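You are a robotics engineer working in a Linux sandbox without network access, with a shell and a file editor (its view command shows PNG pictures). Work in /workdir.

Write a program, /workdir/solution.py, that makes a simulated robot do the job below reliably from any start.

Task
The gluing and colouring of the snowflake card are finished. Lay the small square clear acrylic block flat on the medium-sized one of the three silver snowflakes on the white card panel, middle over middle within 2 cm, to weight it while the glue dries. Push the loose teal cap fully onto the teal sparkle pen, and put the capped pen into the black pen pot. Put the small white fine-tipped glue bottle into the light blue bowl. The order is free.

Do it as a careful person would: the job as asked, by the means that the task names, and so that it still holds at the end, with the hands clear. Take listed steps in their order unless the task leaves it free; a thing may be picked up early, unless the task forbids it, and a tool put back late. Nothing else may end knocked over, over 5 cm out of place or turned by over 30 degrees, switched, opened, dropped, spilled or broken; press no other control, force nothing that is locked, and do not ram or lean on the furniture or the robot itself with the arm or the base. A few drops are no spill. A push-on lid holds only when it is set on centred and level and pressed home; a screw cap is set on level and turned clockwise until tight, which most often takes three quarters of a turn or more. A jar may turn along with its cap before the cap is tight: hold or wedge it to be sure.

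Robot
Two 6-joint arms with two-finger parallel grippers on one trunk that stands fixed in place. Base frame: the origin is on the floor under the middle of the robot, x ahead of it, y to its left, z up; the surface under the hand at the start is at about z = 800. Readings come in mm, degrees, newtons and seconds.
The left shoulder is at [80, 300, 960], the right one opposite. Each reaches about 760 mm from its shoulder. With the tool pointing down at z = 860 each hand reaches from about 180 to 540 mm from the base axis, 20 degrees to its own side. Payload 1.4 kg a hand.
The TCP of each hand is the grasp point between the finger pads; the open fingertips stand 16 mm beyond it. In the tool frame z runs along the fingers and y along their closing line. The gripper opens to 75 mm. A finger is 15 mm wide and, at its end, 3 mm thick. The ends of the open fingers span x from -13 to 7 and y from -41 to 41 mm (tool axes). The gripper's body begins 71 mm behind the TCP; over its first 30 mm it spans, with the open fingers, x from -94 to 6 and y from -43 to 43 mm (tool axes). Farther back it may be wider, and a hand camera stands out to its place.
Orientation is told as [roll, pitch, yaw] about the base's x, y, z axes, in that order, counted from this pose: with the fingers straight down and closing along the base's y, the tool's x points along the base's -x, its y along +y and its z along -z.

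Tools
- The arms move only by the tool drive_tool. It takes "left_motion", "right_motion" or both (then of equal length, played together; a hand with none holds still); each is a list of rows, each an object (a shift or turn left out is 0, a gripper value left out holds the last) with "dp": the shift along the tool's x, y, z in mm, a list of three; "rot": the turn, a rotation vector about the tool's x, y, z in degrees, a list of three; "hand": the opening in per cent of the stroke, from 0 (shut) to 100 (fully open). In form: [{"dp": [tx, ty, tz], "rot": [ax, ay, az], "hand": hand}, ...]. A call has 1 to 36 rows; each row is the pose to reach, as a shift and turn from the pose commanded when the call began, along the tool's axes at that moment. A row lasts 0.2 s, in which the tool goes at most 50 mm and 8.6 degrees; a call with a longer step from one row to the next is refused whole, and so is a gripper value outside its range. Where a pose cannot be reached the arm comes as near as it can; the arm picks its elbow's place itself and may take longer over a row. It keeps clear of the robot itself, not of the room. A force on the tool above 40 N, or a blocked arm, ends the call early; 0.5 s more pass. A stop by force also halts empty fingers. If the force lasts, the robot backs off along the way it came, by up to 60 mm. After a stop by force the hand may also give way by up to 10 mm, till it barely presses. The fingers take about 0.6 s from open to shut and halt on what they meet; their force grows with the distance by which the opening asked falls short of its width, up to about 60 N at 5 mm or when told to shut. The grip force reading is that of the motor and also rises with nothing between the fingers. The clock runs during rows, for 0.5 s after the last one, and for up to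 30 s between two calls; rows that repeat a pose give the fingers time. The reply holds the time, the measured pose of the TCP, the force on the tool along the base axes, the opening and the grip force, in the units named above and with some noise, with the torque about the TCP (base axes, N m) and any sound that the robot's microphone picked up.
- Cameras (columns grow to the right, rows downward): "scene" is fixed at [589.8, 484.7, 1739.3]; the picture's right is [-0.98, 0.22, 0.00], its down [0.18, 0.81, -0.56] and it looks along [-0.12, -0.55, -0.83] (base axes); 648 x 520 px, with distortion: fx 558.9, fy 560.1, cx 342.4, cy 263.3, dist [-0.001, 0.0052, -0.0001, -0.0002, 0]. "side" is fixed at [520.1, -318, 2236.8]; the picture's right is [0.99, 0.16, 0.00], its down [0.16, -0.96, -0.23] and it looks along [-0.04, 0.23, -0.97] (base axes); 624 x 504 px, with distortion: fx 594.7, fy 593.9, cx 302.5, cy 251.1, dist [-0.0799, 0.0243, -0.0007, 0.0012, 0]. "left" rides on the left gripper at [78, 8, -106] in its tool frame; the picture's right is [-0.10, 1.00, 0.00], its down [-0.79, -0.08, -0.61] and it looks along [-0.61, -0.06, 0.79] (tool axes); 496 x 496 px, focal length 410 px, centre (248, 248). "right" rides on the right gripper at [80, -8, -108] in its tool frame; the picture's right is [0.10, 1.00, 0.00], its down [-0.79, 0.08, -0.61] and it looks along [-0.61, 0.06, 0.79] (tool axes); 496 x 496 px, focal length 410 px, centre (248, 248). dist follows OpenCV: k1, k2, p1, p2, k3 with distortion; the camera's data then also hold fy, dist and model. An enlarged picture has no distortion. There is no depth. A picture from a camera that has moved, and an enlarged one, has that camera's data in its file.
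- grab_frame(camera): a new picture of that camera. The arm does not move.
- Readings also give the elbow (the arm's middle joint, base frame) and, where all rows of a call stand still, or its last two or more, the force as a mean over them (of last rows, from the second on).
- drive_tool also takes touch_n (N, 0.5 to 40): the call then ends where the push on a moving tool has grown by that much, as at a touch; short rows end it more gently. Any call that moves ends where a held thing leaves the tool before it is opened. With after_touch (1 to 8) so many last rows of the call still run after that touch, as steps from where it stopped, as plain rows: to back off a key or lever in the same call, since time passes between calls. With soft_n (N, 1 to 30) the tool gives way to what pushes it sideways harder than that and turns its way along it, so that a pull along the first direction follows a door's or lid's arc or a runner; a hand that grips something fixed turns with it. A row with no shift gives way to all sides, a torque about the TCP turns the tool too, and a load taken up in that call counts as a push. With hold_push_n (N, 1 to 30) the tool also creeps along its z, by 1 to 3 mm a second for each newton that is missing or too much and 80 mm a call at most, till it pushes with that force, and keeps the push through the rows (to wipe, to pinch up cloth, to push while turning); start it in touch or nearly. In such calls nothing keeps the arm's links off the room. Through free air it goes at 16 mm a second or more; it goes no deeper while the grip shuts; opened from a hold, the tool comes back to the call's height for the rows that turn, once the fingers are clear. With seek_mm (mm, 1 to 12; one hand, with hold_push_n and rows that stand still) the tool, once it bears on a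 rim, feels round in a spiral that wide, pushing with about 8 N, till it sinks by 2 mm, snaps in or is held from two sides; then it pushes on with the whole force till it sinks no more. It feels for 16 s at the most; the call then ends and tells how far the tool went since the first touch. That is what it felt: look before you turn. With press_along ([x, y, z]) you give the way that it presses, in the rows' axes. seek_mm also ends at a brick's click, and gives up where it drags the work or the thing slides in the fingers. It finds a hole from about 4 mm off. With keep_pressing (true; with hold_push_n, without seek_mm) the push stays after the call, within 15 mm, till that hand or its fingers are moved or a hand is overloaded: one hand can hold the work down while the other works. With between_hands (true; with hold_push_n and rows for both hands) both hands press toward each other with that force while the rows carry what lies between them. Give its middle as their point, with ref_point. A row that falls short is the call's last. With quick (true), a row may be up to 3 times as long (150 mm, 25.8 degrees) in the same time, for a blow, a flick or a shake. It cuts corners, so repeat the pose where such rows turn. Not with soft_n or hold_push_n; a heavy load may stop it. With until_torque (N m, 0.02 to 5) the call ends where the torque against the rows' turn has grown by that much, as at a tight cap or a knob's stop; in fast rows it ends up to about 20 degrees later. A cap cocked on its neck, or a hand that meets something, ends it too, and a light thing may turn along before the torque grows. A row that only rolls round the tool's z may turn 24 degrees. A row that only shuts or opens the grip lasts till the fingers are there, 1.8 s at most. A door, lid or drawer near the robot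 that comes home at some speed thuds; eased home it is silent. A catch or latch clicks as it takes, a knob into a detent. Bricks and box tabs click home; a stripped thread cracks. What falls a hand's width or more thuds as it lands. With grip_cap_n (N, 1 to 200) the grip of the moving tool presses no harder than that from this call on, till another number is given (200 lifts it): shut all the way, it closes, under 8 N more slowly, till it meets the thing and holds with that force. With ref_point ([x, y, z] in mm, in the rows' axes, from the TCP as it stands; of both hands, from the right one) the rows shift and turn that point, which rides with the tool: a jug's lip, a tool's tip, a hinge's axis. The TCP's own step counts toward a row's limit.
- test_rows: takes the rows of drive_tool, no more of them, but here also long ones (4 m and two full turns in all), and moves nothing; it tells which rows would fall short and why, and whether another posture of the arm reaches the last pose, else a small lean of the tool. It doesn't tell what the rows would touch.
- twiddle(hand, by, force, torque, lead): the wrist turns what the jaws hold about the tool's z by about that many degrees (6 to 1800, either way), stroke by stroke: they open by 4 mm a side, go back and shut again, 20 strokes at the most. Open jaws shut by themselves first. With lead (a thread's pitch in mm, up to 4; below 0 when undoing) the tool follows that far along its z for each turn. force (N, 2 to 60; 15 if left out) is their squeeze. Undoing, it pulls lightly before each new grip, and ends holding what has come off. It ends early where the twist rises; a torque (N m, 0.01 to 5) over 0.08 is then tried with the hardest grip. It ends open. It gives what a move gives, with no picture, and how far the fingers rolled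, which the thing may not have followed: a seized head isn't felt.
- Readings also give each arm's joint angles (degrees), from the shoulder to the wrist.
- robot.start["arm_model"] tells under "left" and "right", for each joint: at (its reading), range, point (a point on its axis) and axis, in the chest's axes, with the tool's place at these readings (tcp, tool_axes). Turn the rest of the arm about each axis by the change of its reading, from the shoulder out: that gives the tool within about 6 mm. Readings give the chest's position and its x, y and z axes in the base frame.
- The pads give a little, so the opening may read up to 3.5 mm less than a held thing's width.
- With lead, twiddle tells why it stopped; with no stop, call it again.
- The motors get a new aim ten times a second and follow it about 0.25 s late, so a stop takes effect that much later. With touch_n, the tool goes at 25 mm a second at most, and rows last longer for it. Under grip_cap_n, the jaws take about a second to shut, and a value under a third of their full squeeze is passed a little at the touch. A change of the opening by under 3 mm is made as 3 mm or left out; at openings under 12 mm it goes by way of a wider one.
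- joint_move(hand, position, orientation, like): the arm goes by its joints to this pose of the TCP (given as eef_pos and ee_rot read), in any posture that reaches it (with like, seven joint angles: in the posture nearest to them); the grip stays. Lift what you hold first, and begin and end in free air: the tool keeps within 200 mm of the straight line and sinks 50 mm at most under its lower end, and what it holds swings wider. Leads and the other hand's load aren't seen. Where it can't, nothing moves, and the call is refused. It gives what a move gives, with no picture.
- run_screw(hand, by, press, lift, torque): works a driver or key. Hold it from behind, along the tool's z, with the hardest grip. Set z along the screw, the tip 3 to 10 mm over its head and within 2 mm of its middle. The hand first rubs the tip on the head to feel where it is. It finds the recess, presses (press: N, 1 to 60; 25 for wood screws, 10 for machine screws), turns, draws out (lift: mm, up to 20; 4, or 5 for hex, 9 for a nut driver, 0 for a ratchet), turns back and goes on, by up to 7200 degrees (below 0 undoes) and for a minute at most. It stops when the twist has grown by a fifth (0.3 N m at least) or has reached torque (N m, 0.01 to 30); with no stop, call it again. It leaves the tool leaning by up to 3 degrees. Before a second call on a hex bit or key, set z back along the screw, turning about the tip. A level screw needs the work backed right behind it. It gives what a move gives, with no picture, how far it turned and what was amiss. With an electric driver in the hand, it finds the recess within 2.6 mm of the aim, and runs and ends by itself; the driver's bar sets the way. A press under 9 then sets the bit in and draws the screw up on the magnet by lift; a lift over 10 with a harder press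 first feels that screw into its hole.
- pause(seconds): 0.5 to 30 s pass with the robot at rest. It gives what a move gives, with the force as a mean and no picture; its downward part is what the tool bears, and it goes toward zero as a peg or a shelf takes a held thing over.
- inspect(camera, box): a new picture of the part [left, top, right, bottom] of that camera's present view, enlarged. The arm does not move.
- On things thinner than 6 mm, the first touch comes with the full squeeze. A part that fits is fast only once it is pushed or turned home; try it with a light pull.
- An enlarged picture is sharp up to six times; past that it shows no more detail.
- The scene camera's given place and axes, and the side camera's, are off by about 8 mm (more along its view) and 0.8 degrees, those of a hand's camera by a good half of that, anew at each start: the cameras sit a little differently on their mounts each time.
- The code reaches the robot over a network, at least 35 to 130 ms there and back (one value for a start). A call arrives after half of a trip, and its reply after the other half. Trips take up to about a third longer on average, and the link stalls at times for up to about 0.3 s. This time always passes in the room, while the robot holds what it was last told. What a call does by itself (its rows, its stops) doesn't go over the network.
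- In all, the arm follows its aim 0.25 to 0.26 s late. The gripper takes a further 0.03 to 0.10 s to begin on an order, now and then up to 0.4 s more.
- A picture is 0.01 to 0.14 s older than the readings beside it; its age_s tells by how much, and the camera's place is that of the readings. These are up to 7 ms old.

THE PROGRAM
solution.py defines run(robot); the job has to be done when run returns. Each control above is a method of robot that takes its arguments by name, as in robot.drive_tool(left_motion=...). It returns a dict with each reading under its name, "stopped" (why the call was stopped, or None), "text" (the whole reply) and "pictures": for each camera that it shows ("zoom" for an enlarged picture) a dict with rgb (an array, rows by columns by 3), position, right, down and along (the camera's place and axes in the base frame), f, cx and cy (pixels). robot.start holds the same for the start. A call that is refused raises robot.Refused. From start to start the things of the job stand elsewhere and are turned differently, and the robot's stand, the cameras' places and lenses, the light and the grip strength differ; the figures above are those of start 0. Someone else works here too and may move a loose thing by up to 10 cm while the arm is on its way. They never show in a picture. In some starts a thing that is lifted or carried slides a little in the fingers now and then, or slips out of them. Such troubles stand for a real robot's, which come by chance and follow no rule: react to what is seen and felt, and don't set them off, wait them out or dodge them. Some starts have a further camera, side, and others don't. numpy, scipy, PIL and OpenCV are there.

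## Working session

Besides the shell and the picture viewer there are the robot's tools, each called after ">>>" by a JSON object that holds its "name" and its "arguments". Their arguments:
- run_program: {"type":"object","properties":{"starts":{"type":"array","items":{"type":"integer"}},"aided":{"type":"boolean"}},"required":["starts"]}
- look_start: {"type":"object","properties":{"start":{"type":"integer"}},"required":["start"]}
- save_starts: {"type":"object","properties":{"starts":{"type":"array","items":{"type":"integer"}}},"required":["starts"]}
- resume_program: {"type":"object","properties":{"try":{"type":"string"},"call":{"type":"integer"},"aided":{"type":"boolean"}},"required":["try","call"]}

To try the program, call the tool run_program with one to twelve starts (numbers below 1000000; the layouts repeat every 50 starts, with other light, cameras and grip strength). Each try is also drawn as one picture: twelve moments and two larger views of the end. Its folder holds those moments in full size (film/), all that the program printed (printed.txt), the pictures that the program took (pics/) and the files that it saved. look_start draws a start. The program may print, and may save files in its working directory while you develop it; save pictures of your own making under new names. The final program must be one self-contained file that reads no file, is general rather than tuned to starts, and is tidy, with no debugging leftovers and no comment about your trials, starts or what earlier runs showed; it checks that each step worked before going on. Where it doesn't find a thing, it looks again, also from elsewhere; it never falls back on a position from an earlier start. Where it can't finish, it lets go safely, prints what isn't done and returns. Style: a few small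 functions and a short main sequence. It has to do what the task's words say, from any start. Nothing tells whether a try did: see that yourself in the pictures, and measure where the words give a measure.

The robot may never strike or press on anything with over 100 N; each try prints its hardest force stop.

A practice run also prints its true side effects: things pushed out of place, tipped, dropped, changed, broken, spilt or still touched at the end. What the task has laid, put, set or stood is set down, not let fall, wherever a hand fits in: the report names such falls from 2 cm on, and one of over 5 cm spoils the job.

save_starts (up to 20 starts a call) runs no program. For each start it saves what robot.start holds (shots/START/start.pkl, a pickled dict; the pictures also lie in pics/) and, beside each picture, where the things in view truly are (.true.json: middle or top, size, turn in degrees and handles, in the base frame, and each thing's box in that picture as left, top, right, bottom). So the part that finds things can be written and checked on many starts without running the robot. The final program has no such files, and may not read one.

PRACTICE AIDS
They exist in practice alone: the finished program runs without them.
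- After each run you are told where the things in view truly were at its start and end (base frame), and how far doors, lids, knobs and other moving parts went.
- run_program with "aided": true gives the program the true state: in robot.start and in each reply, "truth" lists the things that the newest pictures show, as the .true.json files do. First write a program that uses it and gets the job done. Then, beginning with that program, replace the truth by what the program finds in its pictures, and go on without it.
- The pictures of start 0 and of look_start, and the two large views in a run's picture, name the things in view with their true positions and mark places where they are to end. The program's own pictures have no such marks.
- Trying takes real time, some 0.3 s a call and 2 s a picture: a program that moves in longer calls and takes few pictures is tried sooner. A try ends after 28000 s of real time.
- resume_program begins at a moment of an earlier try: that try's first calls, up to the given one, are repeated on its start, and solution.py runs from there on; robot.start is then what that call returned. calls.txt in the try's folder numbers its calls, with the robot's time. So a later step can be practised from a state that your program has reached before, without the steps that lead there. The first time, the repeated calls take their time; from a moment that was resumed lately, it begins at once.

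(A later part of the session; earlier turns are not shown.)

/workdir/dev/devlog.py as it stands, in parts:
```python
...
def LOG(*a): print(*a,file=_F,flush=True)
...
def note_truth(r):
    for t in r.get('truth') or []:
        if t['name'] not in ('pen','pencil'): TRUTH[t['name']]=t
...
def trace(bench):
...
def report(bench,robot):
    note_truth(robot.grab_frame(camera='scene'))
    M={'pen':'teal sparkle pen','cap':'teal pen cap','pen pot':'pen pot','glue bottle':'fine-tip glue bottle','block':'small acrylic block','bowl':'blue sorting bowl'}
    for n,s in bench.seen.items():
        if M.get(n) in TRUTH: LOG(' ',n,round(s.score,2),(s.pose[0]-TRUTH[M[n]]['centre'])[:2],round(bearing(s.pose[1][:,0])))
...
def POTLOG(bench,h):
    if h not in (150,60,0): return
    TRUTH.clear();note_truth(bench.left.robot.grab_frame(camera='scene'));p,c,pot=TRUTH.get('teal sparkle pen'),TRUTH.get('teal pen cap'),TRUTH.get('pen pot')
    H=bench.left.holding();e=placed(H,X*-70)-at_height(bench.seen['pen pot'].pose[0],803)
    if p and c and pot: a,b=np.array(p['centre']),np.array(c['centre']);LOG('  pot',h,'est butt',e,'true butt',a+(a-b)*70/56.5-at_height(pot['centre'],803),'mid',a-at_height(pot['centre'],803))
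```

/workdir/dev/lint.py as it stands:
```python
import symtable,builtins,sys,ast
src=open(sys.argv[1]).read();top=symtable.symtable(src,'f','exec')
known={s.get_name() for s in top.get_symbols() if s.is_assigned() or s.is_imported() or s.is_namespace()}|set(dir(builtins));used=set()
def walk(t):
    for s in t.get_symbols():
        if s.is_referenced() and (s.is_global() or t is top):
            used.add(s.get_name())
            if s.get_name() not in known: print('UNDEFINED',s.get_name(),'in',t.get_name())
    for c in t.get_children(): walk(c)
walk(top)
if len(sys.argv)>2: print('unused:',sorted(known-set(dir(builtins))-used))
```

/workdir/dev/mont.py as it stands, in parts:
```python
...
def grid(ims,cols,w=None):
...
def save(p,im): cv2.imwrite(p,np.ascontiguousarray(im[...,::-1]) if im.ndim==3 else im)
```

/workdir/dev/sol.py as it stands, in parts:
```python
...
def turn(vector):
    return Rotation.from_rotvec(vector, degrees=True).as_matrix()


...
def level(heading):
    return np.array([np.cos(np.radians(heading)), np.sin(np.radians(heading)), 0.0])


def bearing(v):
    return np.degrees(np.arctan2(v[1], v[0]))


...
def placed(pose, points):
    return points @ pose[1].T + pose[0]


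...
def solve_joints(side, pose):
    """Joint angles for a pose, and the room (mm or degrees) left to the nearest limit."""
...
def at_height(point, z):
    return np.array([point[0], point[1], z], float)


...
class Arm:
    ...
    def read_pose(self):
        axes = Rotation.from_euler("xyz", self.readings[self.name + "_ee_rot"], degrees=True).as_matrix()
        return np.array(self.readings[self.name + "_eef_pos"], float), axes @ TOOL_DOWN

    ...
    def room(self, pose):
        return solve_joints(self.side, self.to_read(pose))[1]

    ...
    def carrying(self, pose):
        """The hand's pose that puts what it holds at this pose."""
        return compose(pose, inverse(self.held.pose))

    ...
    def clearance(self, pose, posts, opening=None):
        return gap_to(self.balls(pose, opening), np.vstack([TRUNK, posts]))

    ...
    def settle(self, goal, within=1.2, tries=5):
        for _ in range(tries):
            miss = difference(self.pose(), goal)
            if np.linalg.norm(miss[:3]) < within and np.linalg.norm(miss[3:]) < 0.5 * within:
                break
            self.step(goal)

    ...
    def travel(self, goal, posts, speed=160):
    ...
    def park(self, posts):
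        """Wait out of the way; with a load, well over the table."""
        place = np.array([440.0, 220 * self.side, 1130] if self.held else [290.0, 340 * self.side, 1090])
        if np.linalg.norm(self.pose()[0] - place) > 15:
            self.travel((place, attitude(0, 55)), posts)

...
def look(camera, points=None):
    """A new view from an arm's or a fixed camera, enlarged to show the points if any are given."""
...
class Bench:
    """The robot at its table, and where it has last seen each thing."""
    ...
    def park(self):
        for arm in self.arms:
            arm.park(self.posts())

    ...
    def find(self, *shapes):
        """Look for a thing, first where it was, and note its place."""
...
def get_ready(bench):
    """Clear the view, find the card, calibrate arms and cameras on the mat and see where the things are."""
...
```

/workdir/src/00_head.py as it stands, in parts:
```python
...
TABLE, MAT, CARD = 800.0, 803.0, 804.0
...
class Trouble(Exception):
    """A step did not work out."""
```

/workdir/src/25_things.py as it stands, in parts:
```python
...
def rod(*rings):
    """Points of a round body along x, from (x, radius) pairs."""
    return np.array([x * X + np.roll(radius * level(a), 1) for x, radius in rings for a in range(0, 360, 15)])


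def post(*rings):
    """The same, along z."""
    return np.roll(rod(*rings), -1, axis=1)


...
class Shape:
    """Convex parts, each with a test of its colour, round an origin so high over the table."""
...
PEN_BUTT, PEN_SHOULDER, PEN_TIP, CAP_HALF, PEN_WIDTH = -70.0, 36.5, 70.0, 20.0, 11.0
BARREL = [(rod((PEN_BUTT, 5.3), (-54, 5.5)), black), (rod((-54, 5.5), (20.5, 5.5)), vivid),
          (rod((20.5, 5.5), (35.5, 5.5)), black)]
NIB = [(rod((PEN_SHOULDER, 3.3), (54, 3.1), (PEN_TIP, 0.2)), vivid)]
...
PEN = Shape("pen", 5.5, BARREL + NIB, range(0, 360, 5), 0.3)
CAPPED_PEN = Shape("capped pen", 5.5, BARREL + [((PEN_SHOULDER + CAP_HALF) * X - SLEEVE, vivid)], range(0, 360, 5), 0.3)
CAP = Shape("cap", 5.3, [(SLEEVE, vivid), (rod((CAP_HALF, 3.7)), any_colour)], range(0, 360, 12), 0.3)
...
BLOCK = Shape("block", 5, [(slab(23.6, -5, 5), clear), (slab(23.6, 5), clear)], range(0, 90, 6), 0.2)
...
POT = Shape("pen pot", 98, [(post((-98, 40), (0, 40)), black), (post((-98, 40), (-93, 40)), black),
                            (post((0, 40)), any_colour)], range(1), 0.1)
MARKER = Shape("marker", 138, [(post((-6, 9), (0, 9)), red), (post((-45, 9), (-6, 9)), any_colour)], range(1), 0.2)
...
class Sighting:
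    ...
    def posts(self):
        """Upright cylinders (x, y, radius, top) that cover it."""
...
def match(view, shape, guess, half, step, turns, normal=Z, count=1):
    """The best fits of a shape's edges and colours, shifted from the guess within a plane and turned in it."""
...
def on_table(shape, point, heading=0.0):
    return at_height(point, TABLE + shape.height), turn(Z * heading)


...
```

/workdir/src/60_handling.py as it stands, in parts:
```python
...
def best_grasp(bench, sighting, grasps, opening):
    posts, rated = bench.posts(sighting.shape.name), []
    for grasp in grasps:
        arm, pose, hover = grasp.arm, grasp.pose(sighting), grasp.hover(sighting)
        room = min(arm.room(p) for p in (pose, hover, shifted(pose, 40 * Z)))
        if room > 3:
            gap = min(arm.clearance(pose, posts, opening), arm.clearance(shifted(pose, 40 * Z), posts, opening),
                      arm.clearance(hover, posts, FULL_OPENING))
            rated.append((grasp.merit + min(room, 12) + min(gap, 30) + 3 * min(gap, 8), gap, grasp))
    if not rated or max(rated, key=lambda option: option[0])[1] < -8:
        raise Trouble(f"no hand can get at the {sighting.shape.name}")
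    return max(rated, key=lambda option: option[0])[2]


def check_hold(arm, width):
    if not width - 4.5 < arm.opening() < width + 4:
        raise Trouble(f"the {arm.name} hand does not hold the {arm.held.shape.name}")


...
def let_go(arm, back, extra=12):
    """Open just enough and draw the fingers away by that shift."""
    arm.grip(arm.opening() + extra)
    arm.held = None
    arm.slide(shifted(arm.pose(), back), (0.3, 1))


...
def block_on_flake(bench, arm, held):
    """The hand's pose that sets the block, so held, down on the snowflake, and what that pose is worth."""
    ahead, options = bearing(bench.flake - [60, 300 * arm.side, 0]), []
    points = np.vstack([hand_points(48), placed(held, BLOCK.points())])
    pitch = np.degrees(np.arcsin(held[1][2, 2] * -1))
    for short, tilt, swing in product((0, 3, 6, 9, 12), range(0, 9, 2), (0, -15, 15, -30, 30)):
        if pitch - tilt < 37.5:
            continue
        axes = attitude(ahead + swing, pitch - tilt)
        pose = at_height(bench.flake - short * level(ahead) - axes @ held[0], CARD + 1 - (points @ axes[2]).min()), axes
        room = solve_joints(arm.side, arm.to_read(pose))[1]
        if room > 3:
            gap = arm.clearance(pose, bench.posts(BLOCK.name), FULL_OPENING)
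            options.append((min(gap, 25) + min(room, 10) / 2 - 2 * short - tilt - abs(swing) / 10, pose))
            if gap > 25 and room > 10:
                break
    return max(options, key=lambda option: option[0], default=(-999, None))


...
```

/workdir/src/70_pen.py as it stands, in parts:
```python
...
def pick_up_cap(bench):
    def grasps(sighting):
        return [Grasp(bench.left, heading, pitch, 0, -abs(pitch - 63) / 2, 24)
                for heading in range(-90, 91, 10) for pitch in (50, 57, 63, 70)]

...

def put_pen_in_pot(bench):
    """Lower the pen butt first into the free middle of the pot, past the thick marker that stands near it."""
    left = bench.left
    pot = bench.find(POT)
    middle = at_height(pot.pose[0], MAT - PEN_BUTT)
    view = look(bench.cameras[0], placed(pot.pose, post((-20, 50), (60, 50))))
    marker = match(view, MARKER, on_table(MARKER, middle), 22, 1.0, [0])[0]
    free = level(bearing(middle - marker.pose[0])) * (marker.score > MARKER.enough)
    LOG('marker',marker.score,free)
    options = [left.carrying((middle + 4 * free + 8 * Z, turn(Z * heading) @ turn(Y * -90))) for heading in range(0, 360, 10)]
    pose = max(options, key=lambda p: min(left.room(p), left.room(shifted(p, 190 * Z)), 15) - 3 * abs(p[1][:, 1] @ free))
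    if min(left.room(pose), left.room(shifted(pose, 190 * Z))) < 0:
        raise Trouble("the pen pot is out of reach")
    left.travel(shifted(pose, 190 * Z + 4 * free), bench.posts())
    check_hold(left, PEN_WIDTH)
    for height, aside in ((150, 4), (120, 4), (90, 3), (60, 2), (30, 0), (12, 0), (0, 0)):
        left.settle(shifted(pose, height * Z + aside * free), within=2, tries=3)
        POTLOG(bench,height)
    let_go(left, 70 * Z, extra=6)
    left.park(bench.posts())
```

```bash
cd /workdir && cat dev/devlog.py dev/m_a.py dev/m_e.py dev/build.sh dev/feas.py dev/t_pot.py dev/rp.py dev/mont.py dev/summ.py; ls runs; cat runs/019_start0/log.txt | head -80
```

```text
import pickle, time, traceback
np.set_printoptions(precision=1,suppress=True,linewidth=200)
_F=open('log.txt','w')
def LOG(*a): print(*a,file=_F,flush=True)
TRUTH={}
def note_truth(r):
    for t in r.get('truth') or []:
        if t['name'] not in ('pen','pencil'): TRUTH[t['name']]=t
def dumpview(v): return (v.picture,v.pose,v.grey)
def trace(bench):
    G=globals()
    def brief(v):
        if isinstance(v,Sighting): return f'{v.shape.name}@{v.pose[0]}/{bearing(v.pose[1][:,0]):.0f}:{v.score:.2f}'
        if isinstance(v,Grasp): return f'{v.arm.name} h{v.heading} p{v.pitch} a{v.along}'
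        if isinstance(v,(Arm,FixedCamera)): return v.name
        return ''
    def wrap(n):
        f=G[n]
        def g(*a,**k):
            t=time.process_time();r=f(*a,**k)
            LOG(f"{bench.left.readings['time']:.0f}s",n,*[b for b in map(brief,a) if b],'->',brief(r),f'cpu{time.process_time()-t:.1f}');return r
        G[n]=g
    for n in ('inspect','best_grasp','pick_up'): wrap(n)
    gr=Arm.grip
    def grip(s,o,f=200):
        gr(s,o,f)
        if o==0: LOG('  grip',s.name,s.opening(),s.readings[s.name+'_gripper_force'],s.pose()[0],s.readings[s.name+'_force'])
    Arm.grip=grip
    cl=Arm.call
    def call(s,rows,**o):
        cl(s,rows,**o);t=s.readings['text']
        extra=[l for l in t.split('\n') if not l.startswith(('time','left_','right_','chest','truth')) and 'joints allow' not in l]
        if any(extra): LOG('  TEXT',s.name,' '.join(extra)[:300])
    Arm.call=call

SNAPS={}
def axis_of(t):
    y,k=np.radians(t['yaw']),np.radians(t['tilt']);return np.array([np.sin(k)*np.cos(y),np.sin(k)*np.sin(y),np.cos(k)])
def SNAP(bench,tag,pts=None):
    rb=bench.left.robot;d={'views':{},'arms':{}};TRUTH.clear()
    held=[a.holding() for a in bench.arms if a.held]
    if pts is None: pts=np.vstack([placed(a.holding(),a.held.shape.points()) for a in bench.arms if a.held])
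    for a in bench.arms:
        r=rb.grab_frame(camera=a.name);note_truth(r);d['views'][a.name]=dumpview(a.view(r['pictures'][a.name]))
        d['arms'][a.name]=(a.pose(),a.held and (a.held.shape.name,a.held.pose),a.opening(),a.readings[a.name+'_force'])
    d['views']['scene']=dumpview(look(bench.cameras[0],np.vstack([pts+15,pts-15])));note_truth(rb.grab_frame(camera='scene'))
    d['truth']={k:v for k,v in TRUTH.items() if 'teal' in k};SNAPS[tag]=d;pickle.dump(SNAPS,open('snaps.pkl','wb'))
    for a in bench.arms:
        if a.held:
            t=TRUTH.get('teal pen cap' if a.held.shape.name=='cap' else 'teal sparkle pen');H=a.holding()
            LOG(tag,a.name,a.held.shape.name,'open',a.opening(),'F',a.readings[a.name+'_force'],'est',H[0],round(bearing(H[1][:,0]),1),'true',t and (t['centre'],t['yaw'],t['tilt']),
                'in tool',t and placed(inverse(a.pose()),np.array(t['centre'],float)),'vs',a.held.pose[0])
def report(bench,robot):
    note_truth(robot.grab_frame(camera='scene'))
    M={'pen':'teal sparkle pen','cap':'teal pen cap','pen pot':'pen pot','glue bottle':'fine-tip glue bottle','block':'small acrylic block','bowl':'blue sorting bowl'}
    for n,s in bench.seen.items():
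        if M.get(n) in TRUTH: LOG(' ',n,round(s.score,2),(s.pose[0]-TRUTH[M[n]]['centre'])[:2],round(bearing(s.pose[1][:,0])))
class Proxy:
    def __init__(s,robot,start): s._r=robot;s.start=start
    def __getattr__(s,n): return getattr(s._r,n)
def resume(robot,rundir):
    n=int(rundir.split('start')[-1]);st=pickle.load(open(f'/workdir/runs/{rundir}/state.pkl','rb'))
    bench=Bench(Proxy(robot,pickle.load(open(f'/workdir/shots/{n}/start.pkl','rb'))));bench.left.readings.update(robot.pause(seconds=0.5))
    for a,e,g in zip(bench.arms,st['errors'],st['grey']): a.errors,a.grey=e,g
    for c,(e,g) in zip(bench.cameras,st['cams']): c.error,c.grey=e,g
    bench.flake=st['flake'];return bench,st
def true_gap(bench):
    TRUTH.clear();note_truth(bench.left.robot.grab_frame(camera='scene'));p,c=TRUTH.get('teal sparkle pen'),TRUTH.get('teal pen cap')
    return p and c and (round(float(np.linalg.norm(np.subtract(p['centre'],c['centre'])))-56.5,1),p['centre'],p['yaw'],p['tilt'],c['yaw'],c['tilt'])

def CAPLOG(bench,gap,aside):
    l,r=bench.arms;LOG(f'  cap gap {gap:.1f} aside {np.linalg.norm(aside):.1f}',aside,'ang',np.degrees(r.holding()[1].T@l.holding()[1][:,0])[1:])
def POTLOG(bench,h):
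    if h not in (150,60,0): return
    TRUTH.clear();note_truth(bench.left.robot.grab_frame(camera='scene'));p,c,pot=TRUTH.get('teal sparkle pen'),TRUTH.get('teal pen cap'),TRUTH.get('pen pot')
    H=bench.left.holding();e=placed(H,X*-70)-at_height(bench.seen['pen pot'].pose[0],803)
    if p and c and pot: a,b=np.array(p['centre']),np.array(c['centre']);LOG('  pot',h,'est butt',e,'true butt',a+(a-b)*70/56.5-at_height(pot['centre'],803),'mid',a-at_height(pot['centre'],803))
def run(robot):
    note_truth(robot.start)
    bench=Bench(robot);trace(bench)
    get_ready(bench);LOG('flake',bench.flake-TRUTH['medium silver snowflake']['centre']);report(bench,robot)
    for step in (put_glue_in_bowl,lay_block_on_flake):
        try: step(bench)
        except Trouble as e: LOG('TROUBLE',e)
def run(robot):
    note_truth(robot.start)
    bench=Bench(robot);trace(bench);left,right=bench.arms
    get_ready(bench);report(bench,robot)
    try:
        for f in (pick_up_pen,hand_over_pen,pick_up_cap,thread_pen_into_cap,push_cap_home,put_pen_in_pot):
            f(bench);LOG('==',f.__name__,left.readings['time'],solve_joints(1,left.read_pose())[0],solve_joints(-1,right.read_pose())[0])
    except Trouble as e: LOG('TROUBLE',e)
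#!/bin/bash
# build.sh [extra]: concatenates the parts (plus a dev main) into solution.py
cd /workdir; cat src/[0-9]*.py > dev/sol.py; cp dev/sol.py solution.py
[ -n "$1" ] && cat dev/devlog.py dev/$1 >> solution.py
python3 -m py_compile solution.py
python3 dev/lint.py solution.py
import sys; sys.path.insert(0,'/workdir/dev')
from sol import *
from rp import *
from summ import truth
np.set_printoptions(precision=0,suppress=True,linewidth=220)
rb=fake('x_start17');L,R=[Arm(rb,n,dict(rb.start)) for n in SIDES]
def lay(s):
    T=truth(s);pen=np.array(T['medium silver snowflake']['centre'])+[-232,96,2.];pot=np.array(T['pen pot']['centre'])
    return T,pen,pot,np.array([[pot[0],pot[1],48,978]])
if __name__=='__main__':
  for s in range(40):
    T,pen,pot,posts=lay(s);out=[]
    for a,h in ((L,-90),(L,90),(R,90)):
        best=(-99,)
        for pitch in range(50,111,10):
            for along in (-10,10,25):
                P=(pen+Y*along+Z*8,attitude(h,pitch));H=shifted(P,-60*P[1][:,2])
                sc=min(a.clearance(P,posts,35),a.clearance(H,posts,35)) if min(a.room(P),a.room(H))>3 else -99
                best=max(best,(round(sc),pitch,along))
        out.append(best)
    cap=pen+[65,31,28];cb=[]
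    for pitch in (80,70,60,50):
        b=(-99,)
        for h in range(-110,91,10):
            P=(cap,attitude(h,pitch));H=shifted(P,-60*P[1][:,2])
            if min(L.room(P),L.room(H))>3: b=max(b,(round(min(L.clearance(P,posts,35),L.clearance(H,posts,35))),h))
        cb.append(b)
    print(s,pen[:2],pot[:2]-pen[:2],out,'cap',cb)
from feas import *
from meet import cap_in_left
P=np.array([lay(s)[2] for s in range(40)]);print(P.min(0),P.max(0))
for p in (63,55,50,45):
    held=compose(cap_in_left(p),inverse(CAP_ON_PEN));out=[]
    for s in range(40):
        pot=P[s];ahead=bearing(pot-[60,300,0]);r=[]
        for h in (185,150,120,90,0):
            for tilt in range(0,41,5):
                A=attitude(ahead,p-tilt);butt=at_height(pot,811+h);T=(butt-A@placed(held,X*-70),A)
                if solve_joints(1,T)[1]>8: break
            r.append(tilt)
        out.append(r)
    out=np.array(out);print(p,out.max(0),np.median(out,0),[ (s,*P[s,:2]) for s in range(40) if out[s,-1]>0][:6])
print(np.sort(np.hypot(*(P[:,:2]-[60,300]).T)))
import json,numpy as np
from PIL import Image
def pic(path):
    d=json.load(open(path+'.json'));d['rgb']=np.array(Image.open(path+'.png').convert('RGB'));return d
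import glob,pickle
class Fake:
    def __init__(s,start): s.start=start
def fake(run):
    n=int(run.split('start')[-1])
    d=pickle.load(open(f'/workdir/shots/{n}/start.pkl','rb'))
    return Fake(d)
import pickle,sys,numpy as np,cv2
def load(s): return pickle.load(open(f'/workdir/shots/{s}/start.pkl','rb'))
def grid(ims,cols,w=None):
    H=max(i.shape[0] for i in ims);W=max(i.shape[1] for i in ims)
    rows=(len(ims)+cols-1)//cols
    G=np.zeros((H*rows,W*cols,3),np.uint8)
    for k,i in enumerate(ims):
        if i.ndim==2: i=np.dstack([i]*3)
        G[k//cols*H:k//cols*H+i.shape[0],k%cols*W:k%cols*W+i.shape[1]]=i
    if w: G=cv2.resize(G,(w,int(G.shape[0]*w/G.shape[1])),interpolation=cv2.INTER_AREA)
    return G
def save(p,im): cv2.imwrite(p,np.ascontiguousarray(im[...,::-1]) if im.ndim==3 else im)
import json,pickle,glob,sys,os
def truth(s):
    T={}
    for f in sorted(glob.glob(f'/workdir/shots/{s}/pics/*.true.json')):
        for t in json.load(open(f))['things']:
            if t['name'] in('pen','pencil','marker pen'): T.setdefault('inpot',{})[tuple(t['centre'])]=t
            else: T[t['name']]=t
    return T
if __name__=='__main__':
  names=set()
  for s in range(0,20):
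    T=truth(s); d=pickle.load(open(f'/workdir/shots/{s}/start.pkl','rb'))
    names|=set(T)
    o=f'{s} {"S" if "side" in d["pictures"] else "-"} '
    for n,k in [('small acrylic block','blk'),('medium silver snowflake','fl'),('teal sparkle pen','pen'),('teal pen cap','cap'),('pen pot','pot'),('fine-tip glue bottle','glue'),('blue sorting bowl','bowl')]:
        t=T.get(n)
        o+=f" {k}:"+(f"{t['centre'][0]:.0f},{t['centre'][1]:.0f},{t['centre'][2]:.0f}/{t['yaw']:.0f}/{t['tilt']:.0f}" if t else 'None')
    print(o, len(T.get('inpot',[])))
  print(names)
003_start3
004_start3
005_start1
006_start12
006_start6
006_start9
007_start17
008_start17
009_start17
010_start0
010_start17
010_start21
010_start26
010_start33
010_start9
011_start0
012_start0
012_start17
013_start0
014_start0
015_start0
016_start0
017_start0
018_start0
019_start0
019_start17
9s inspect scene pen pot@[434.5 268.5 898. ]/0:0.68 -> pen pot@[434.5 268.5 898. ]/0:0.65 cpu0.1
102s inspect scene pen pot@[434.5 268.5 898. ]/0:0.65 -> pen pot@[450.  279.5 898. ]/0:0.70 cpu0.1
102s inspect scene bowl@[ 492. -330.  841.]/0:0.78 -> bowl@[ 492.  -330.5  841. ]/0:0.77 cpu0.1
102s inspect scene pen@[499.   99.  805.5]/90:0.60 -> pen@[499.   99.  805.5]/90:0.69 cpu0.4
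102s inspect scene glue bottle@[ 575.5 -119.5  812. ]/-0:0.62 -> glue bottle@[ 576. -120.  812.]/0:0.62 cpu0.2
102s inspect scene block@[457.9 -38.6 805. ]/61:0.59 -> block@[457.6 -39.6 805. ]/61:0.62 cpu0.1
102s inspect scene cap@[564.  130.5 820. ]/0:0.51 -> cap@[564. 130. 820.]/0:0.55 cpu0.0
  pen pot 0.7 [ 4.  -0.5] 0
  bowl 0.77 [5.  1.5] 0
  pen 0.69 [4. 0.] 90
  glue bottle 0.62 [1. 0.] 0
  block 0.62 [ 5.6 -0.6] 61
  cap 0.55 [4. 0.] 0
102s inspect scene pen@[499.   99.  805.5]/90:0.69 -> pen@[499.   99.  805.5]/90:0.69 cpu0.3
102s best_grasp pen@[499.   99.  805.5]/90:0.69 -> left h180 p90 a-20 cpu0.0
  grip left 10.6 28.5 [495.4 119.4 816.5] [1.8, 0.3, 0.7]
135s pick_up -> left cpu1.0
== pick_up_pen 135.2 [ 27.4  52.9  56.8  68.7  88.7 -62. ] [-14.7 -25.7 102.6  68.1  81.  -11.3]
  grip right 10.2 60.2 [481.4   6.  979.3] [-3.3, -1.8, 0.4]
== hand_over_pen 172.7 [-15.1 -26.5 101.6  68.   80.4 -11.3] [13.9 12.1 59.4 75.  97.6 10.5]
173s inspect scene cap@[564. 130. 820.]/0:0.55 -> cap@[564. 130. 820.]/0:0.55 cpu0.0
173s best_grasp cap@[564. 130. 820.]/0:0.55 -> left h-10 p63 a0 cpu0.1
  grip left 12.2 32.4 [555.7 132.6 839.7] [-2.2, 0.8, 0.3]
192s pick_up -> left cpu0.5
== pick_up_cap 192.1 [18.2 42.5 70.8 38.3 85.7 -5.2] [13.8 12.1 59.1 75.1 97.5 10.4]
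  cap gap 50.7 aside 2.4 [-2.2  0.8  0.6] ang [-0.1 -0.4]
  cap gap 42.4 aside 0.6 [ 0.6 -0.2  0. ] ang [ 1.4 -0.8]
  cap gap 32.8 aside 3.3 [ 0.9 -0.3 -3.2] ang [ 0.8 -0.8]
  cap gap 24.2 aside 1.2 [ 0.4 -0.1 -1.1] ang [ 2.5 -0.8]
  cap gap 16.0 aside 0.9 [-0.7  0.3 -0.4] ang [ 1.5 -1.5]
  cap gap 7.1 aside 0.9 [-0.5  0.2  0.6] ang [ 1.7 -0.2]
  cap gap 1.0 aside 0.5 [ 0.4 -0.2  0.2] ang [ 1.  -0.8]
== thread_pen_into_cap 220.4 [12.  43.2 63.8 56.4 22.4 73.4] [  9.1  18.9 132.7 -72.1  35.9  53.6]
push 5 False
push 10 True
  cap gap 0.0 aside 1.3 [-0.3 -1.2 -0.3] ang [ 1.2 -1.3]
== push_cap_home 235.6 [11.9 43.2 65.4 54.6 21.9 74.3] [-14.1 -25.  102.5  69.3  80.6 -12.5]
236s inspect scene pen pot@[450.  279.5 898. ]/0:0.70 -> pen pot@[450.  279.5 898. ]/0:0.68 cpu0.1
marker 0.3824655267858642 [ 1.  -0.1  0. ]
TROUBLE the pen pot is out of reach
```

View /workdir/start0/pics/000_scene.png

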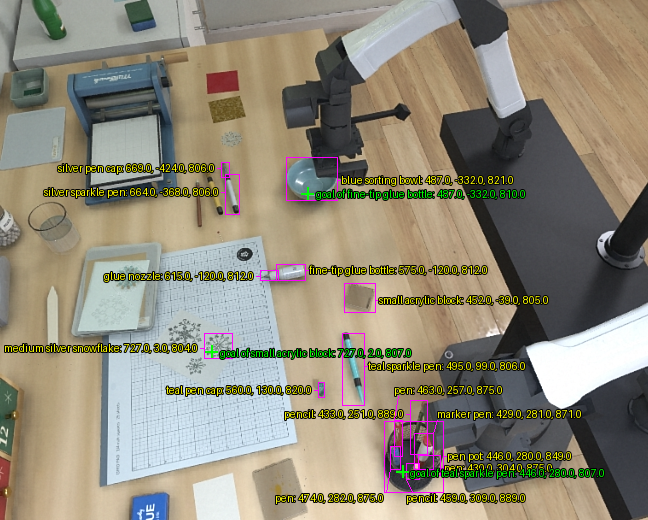

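```bash
cd /workdir && python3 - <<'EOF'
import re
p='src/25_things.py';s=open(p).read()
s=s.replace('''CAPPED_PEN = Shape(''','''PEN_POINT = Shape("pen", 5.5, [(rod((-15, 5.5), (20.5, 5.5)), vivid), BARREL[2], *NIB], range(1), 0.15)
CAPPED_PEN = Shape(''',1)
open(p,'w').write(s)
p='src/70_pen.py';s=open(p).read()
s=s.replace("-abs(pitch - 63) / 2, 24)","-abs(pitch - 55) / 2, 24)").replace("for pitch in (50, 57, 63, 70)]","for pitch in (48, 55, 62, 70)]")
i=s.index('def put_pen_in_pot')
s=s[:i]+'''def way_into_pot(arm, butts, heading):
    """Poses that have the pen's butt at these points, each leaning back only as far as the arm's reach needs."""
    hinge, way = level(bearing(butts[0] - [60, 300 * arm.side, 0]) - 90), []
    for butt in butts:
        for lean in range(0, 25, 2):
            axes = turn(hinge * lean) @ turn(Z * heading) @ turn(Y * -90)
            pose = arm.carrying((butt - PEN_BUTT * axes[:, 0], axes))
            if arm.room(pose) > 8:
                way.append((lean, pose))
                break
        else:
            return None
    return way


def put_pen_in_pot(bench):
    """Lower the pen butt first into the free middle of the pot, past the thick marker that stands near it."""
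    left = bench.left
    pot = bench.find(POT)
    floor = at_height(pot.pose[0], MAT)
    view = look(bench.cameras[0], placed(pot.pose, post((-20, 50), (60, 50))))
    marker = match(view, MARKER, on_table(MARKER, floor), 22, 1.0, [0])[0]
    free = level(bearing(floor - marker.pose[0])) * (marker.score > 0.15)
    LOG('marker',marker.score,free)
    butts = [floor + height * Z + aside * free
             for height, aside in ((190, 8), (160, 8), (130, 8), (100, 7), (70, 6), (40, 4), (20, 4), (8, 4))]
    ways = filter(None, (way_into_pot(left, butts, heading) for heading in range(0, 360, 10)))
    way = min(ways, default=None, key=lambda way: sum(lean for lean, _ in way) / 4 + 12 * abs(way[-1][1][1][:, 1] @ free)
              + abs(solve_joints(1, way[-1][1])[0][4] - 90) / 6)
    if way is None:
        raise Trouble("the pen pot is out of reach")
    LOG('leans',[l for l,_ in way],bearing(way[-1][1][1][:,2]))
    left.travel(way[0][1], bench.posts())
    check_hold(left, PEN_WIDTH)
    for (_, pose), h in zip(way,(190,150,130,100,60,40,20,0)):
        left.settle(pose, within=2, tries=3)
        POTLOG(bench,h)
    let_go(left, 70 * Z, extra=6)
    left.park(bench.posts())
'''
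open(p,'w').write(s)
p='src/60_handling.py';s=open(p).read()
s=s.replace("product((0, 3, 6, 9, 12), range(0, 9, 2)","product(range(0, 16, 3), range(0, 9, 2)").replace("if pitch - tilt < 37.5:","if pitch - tilt < 35.5:").replace('''        if room > 3:
            gap = arm.clearance(pose, bench.posts(BLOCK''','''        if room > 2:
            gap = arm.clearance(pose, bench.posts(BLOCK''')
open(p,'w').write(s)
EOF
cat > dev/m_f.py <<'EOF'
def run(robot):
    note_truth(robot.start)
    bench=Bench(robot);trace(bench);left,right=bench.arms
    get_ready(bench);report(bench,robot)
    try:
        for f in (put_glue_in_bowl,pick_up_pen,hand_over_pen,pick_up_cap,thread_pen_into_cap,push_cap_home,put_pen_in_pot,lay_block_on_flake):
            f(bench);LOG('==',f.__name__,left.readings['time'],solve_joints(1,left.read_pose())[0],solve_joints(-1,right.read_pose())[0])
    except Trouble as e: LOG('TROUBLE',e)
EOF
dev/build.sh m_f.py
```

```text
(no output)
```

>>> {"name": "run_program", "arguments": {"starts": [0,17], "aided": true}}

```text
start 0: the program ran to its end; ended at 230 s after 157 calls; force stops 0; side effects: pen teal is still touched; pen teal/cap is still touched; picture: runs/020_start0/film.png
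truly, at the start (base frame, mm): small acrylic block middle [452.0, -39.0, 805.0], turned -28.0 degrees; medium silver snowflake middle [727.0, 3.0, 804.0], turned -88.0 degrees; teal sparkle pen middle [495.0, 99.0, 806.0], turned -90.0 degrees; pen pot middle [446.0, 280.0, 849.0], turned 5.0 degrees; fine-tip glue bottle middle [575.0, -120.0, 812.0], turned -90.0 degrees; blue sorting bowl middle [487.0, -332.0, 821.0], turned 37.0 degrees; pen middle [430.0, 304.0, 875.0], turned -59.0 degrees; marker pen middle [429.0, 281.0, 871.0], turned 112.0 degrees; pencil middle [433.0, 251.0, 889.0], turned 67.0 degrees; pencil middle [459.0, 309.0, 889.0], turned -114.0 degrees; pen middle [463.0, 257.0, 875.0], turned 125.0 degrees; pen middle [474.0, 282.0, 875.0], turned -173.0 degrees; silver sparkle pen middle [664.0, -368.0, 806.0], turned 95.0 degrees; glue nozzle middle [615.0, -120.0, 812.0], turned -90.0 degrees; silver pen cap middle [669.0, -424.0, 806.0], turned 95.0 degrees; teal pen cap middle [560.0, 130.0, 820.0], turned -90.0 degrees
truly, at the end (base frame, mm): small acrylic block middle [452.0, -39.0, 805.0], turned -28.0 degrees; medium silver snowflake middle [727.0, 3.0, 804.0], turned -88.0 degrees; teal sparkle pen middle [430.0, -53.0, 1029.0], turned -29.0 degrees; pen pot middle [446.0, 280.0, 849.0], turned 5.0 degrees; fine-tip glue bottle middle [486.0, -329.0, 827.0], turned -95.0 degrees; blue sorting bowl middle [487.0, -332.0, 821.0], turned 36.0 degrees; teal pen cap middle [495.0, 45.0, 1027.0], turned -32.0 degrees; pencil middle [433.0, 251.0, 889.0], turned 67.0 degrees; pen middle [463.0, 257.0, 875.0], turned 125.0 degrees; pen middle [474.0, 282.0, 875.0], turned -173.0 degrees; marker pen middle [429.0, 281.0, 871.0],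 turned 112.0 degrees; pencil middle [459.0, 309.0, 889.0], turned -114.0 degrees; pen middle [430.0, 304.0, 875.0], turned -59.0 degrees; glue nozzle middle [524.0, -329.0, 839.0], turned -95.0 degrees; large acrylic block middle [655.0, 275.0, 806.0], turned -82.0 degrees; small silver snowflake middle [769.0, 33.0, 804.0], turned -67.0 degrees

start 17: the program ran to its end; ended at 228 s after 156 calls; force stops 0; side effects: pen teal is still touched; pen teal/cap is still touched; picture: runs/020_start17/film.png
truly, at the start (base frame, mm): small acrylic block middle [503.0, 108.0, 805.0], turned -76.0 degrees; medium silver snowflake middle [677.0, 53.0, 804.0], turned -88.0 degrees; teal sparkle pen middle [445.0, 149.0, 806.0], turned -90.0 degrees; pen pot middle [459.0, 315.0, 849.0], turned -40.0 degrees; fine-tip glue bottle middle [525.0, -70.0, 812.0], turned -90.0 degrees; blue sorting bowl middle [367.0, -214.0, 821.0], turned 139.0 degrees; pencil middle [429.0, 304.0, 889.0], turned 22.0 degrees; marker pen middle [448.0, 327.0, 871.0], turned 67.0 degrees; pen middle [455.0, 287.0, 875.0], turned 80.0 degrees; pen middle [465.0, 343.0, 875.0], turned -104.0 degrees; pen middle [480.0, 296.0, 875.0], turned 142.0 degrees; pencil middle [489.0, 326.0, 889.0], turned -159.0 degrees; silver sparkle pen middle [614.0, -318.0, 806.0], turned 95.0 degrees; teal pen cap middle [510.0, 180.0, 820.0], turned -90.0 degrees; silver pen cap middle [619.0, -374.0, 806.0], turned 95.0 degrees; gold sparkle pen middle [651.0, -322.0, 806.0], turned 98.0 degrees
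truly, at the end (base frame, mm): small acrylic block middle [503.0, 108.0, 805.0], turned -76.0 degrees; medium silver snowflake middle [677.0, 53.0, 804.0], turned -88.0 degrees; teal sparkle pen middle [426.0, -174.0, 1028.0], turned -22.0 degrees; pen pot middle [459.0, 315.0, 849.0], turned -40.0 degrees; fine-tip glue bottle middle [367.0, -215.0, 827.0], turned -33.0 degrees; blue sorting bowl middle [367.0, -214.0, 821.0], turned 139.0 degrees; teal pen cap middle [441.0, -33.0, 981.0], turned 150.0 degrees; glue nozzle middle [385.0, -182.0, 838.0], turned -33.0 degrees; pen middle [455.0, 287.0, 875.0], turned 80.0 degrees; pen middle [480.0, 296.0, 875.0], turned 142.0 degrees; pencil middle [429.0, 304.0, 889.0], turned 22.0 degrees; white card panel middle [718.0, 45.0, 804.0], turned -129.0 degrees; grid paper pad middle [724.0, 39.0, 802.0], turned -90.0 degrees; small silver snowflake middle [719.0, 83.0, 804.0], turned -67.0 degrees; large silver snowflake middle [734.0, 16.0, 804.0], turned -33.0 degrees; silver sparkle pen middle [614.0, -318.0, 806.0], turned 95.0 degrees
```

```bash
cd /workdir && tail -n 14 runs/020_start0/log.txt; echo; tail -n 12 runs/020_start17/log.txt; ls runs/020_start0 runs/020_start0/pics | tail -20
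```

```text
== put_glue_in_bowl 147.4 [-13.7 -24.  101.7  68.9  81.7 -11. ] [-12.4 -25.2 102.3  68.7  82.7 -11.1]
147s inspect scene pen@[498.   99.  805.5]/90:0.69 -> pen@[498.   99.  805.5]/90:0.69 cpu0.4
147s best_grasp pen@[498.   99.  805.5]/90:0.69 -> left h180 p90 a-20 cpu0.0
  grip left 10.6 28.2 [493.4 118.3 816.3] [0.5, 0.3, 0.1]
167s pick_up -> left cpu1.1
== pick_up_pen 166.6 [ 27.5  52.8  56.3  68.6  88.6 -62. ] [-12.4 -25.3 102.1  68.8  82.8 -11.1]
  grip right 10.2 59.8 [481.4   6.6 979.5] [-2.6, -0.8, 1.6]
== hand_over_pen 200.4 [-15.2 -26.4 102.1  68.   80.6 -12. ] [13.8 12.2 59.3 75.3 97.4 10.2]
200s inspect scene cap@[563.  130.5 820. ]/0:0.55 -> cap@[563.  130.5 820. ]/0:0.55 cpu0.0
200s best_grasp cap@[563.  130.5 820. ]/0:0.55 -> left h0 p55 a0 cpu0.1
  grip left 10.2 31.2 [557.3 133.  840.2] [-2.5, 1.2, 2.1]
218s pick_up -> left cpu0.6
== pick_up_cap 217.7 [18.9 34.7 85.6 22.7 91.2  4.2] [13.8 12.2 59.2 75.5 97.5 10.2]
TROUBLE the pen is not seen in the right hand

== pick_up_pen 164.7 [ 15.5  29.6  95.   51.8  91.6 105.4] [-11.8 -21.  101.4  70.1  82.3  -8.5]
  grip right 10.5 60.1 [ 384.4  -29.1 1025.4] [0.8, 0.4, 0.0]
== hand_over_pen 195.2 [-13.3 -28.4 102.6  67.3  83.5 -10.7] [12.8 16.5 54.7 79.5 96.3 12.4]
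195s inspect scene cap@[512.6 180.5 820. ]/0:0.46 -> cap@[512.6 180.5 820. ]/0:0.46 cpu0.0
195s best_grasp cap@[512.6 180.5 820. ]/0:0.46 -> left h60 p55 a0 cpu0.1
  grip left 12.6 30.6 [507.3 177.9 837.9] [-6.0, 1.9, 1.6]
212s pick_up -> left cpu0.4
== pick_up_cap 212.5 [ 23.7  32.9  86.3  42.7 123.9  64.6] [12.7 16.5 54.5 79.5 96.2 12.3]
  TEXT right right hand out of reach, approached as far as the arm can: row 10 (row 10: joint 4 at its end (1 is at the shoulder); short by 1.0 mm and 6.0 degrees)
  TEXT right right hand out of reach, approached as far as the arm can: row 13 (row 13: joint 4 at its end (1 is at the shoulder); short by 3.0 mm and 6.0 degrees)
  TEXT right right hand out of reach, approached as far as the arm can: row 4 (row 4: joint 4 at its end (1 is at the shoulder); short by 2.0 mm and 3.0 degrees)
TROUBLE the pen is not seen in the right hand
112_zoom.json
112_zoom.png
113_zoom.json
113_zoom.png
114_zoom.json
114_zoom.png
115_zoom.json
115_zoom.png
127_zoom.json
127_zoom.png
132_left.json
132_left.png
162_zoom.json
162_zoom.png
167_left.json
167_left.png
183_right.json
183_right.png
184_left.json
184_left.png
```

```bash
cd /workdir && cat > dev/lastpics.py <<'EOF'
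import sys,glob;sys.path.insert(0,'/workdir/dev')
from mont import *
from PIL import Image
n=int(sys.argv[1]);ims=[]
for r in sys.argv[2:]:
    fs=sorted(glob.glob(f'/workdir/runs/{r}/pics/*.png'),key=lambda f:int(f.split('/')[-1].split('_')[0]))[-n:]
    print([f.split('/')[-1] for f in fs]);ims+=[np.array(Image.open(f).convert('RGB')) for f in fs]
save('/workdir/v/last.png',grid(ims,min(4,len(ims)),1400))
EOF
python3 dev/lastpics.py 2 020_start0 020_start17; ls runs/020_start17/pics | tail -8
```

```text
['183_right.png', '184_left.png']
['180_right.png', '181_left.png']
159_zoom.json
159_zoom.png
163_left.json
163_left.png
180_right.json
180_right.png
181_left.json
181_left.png
```

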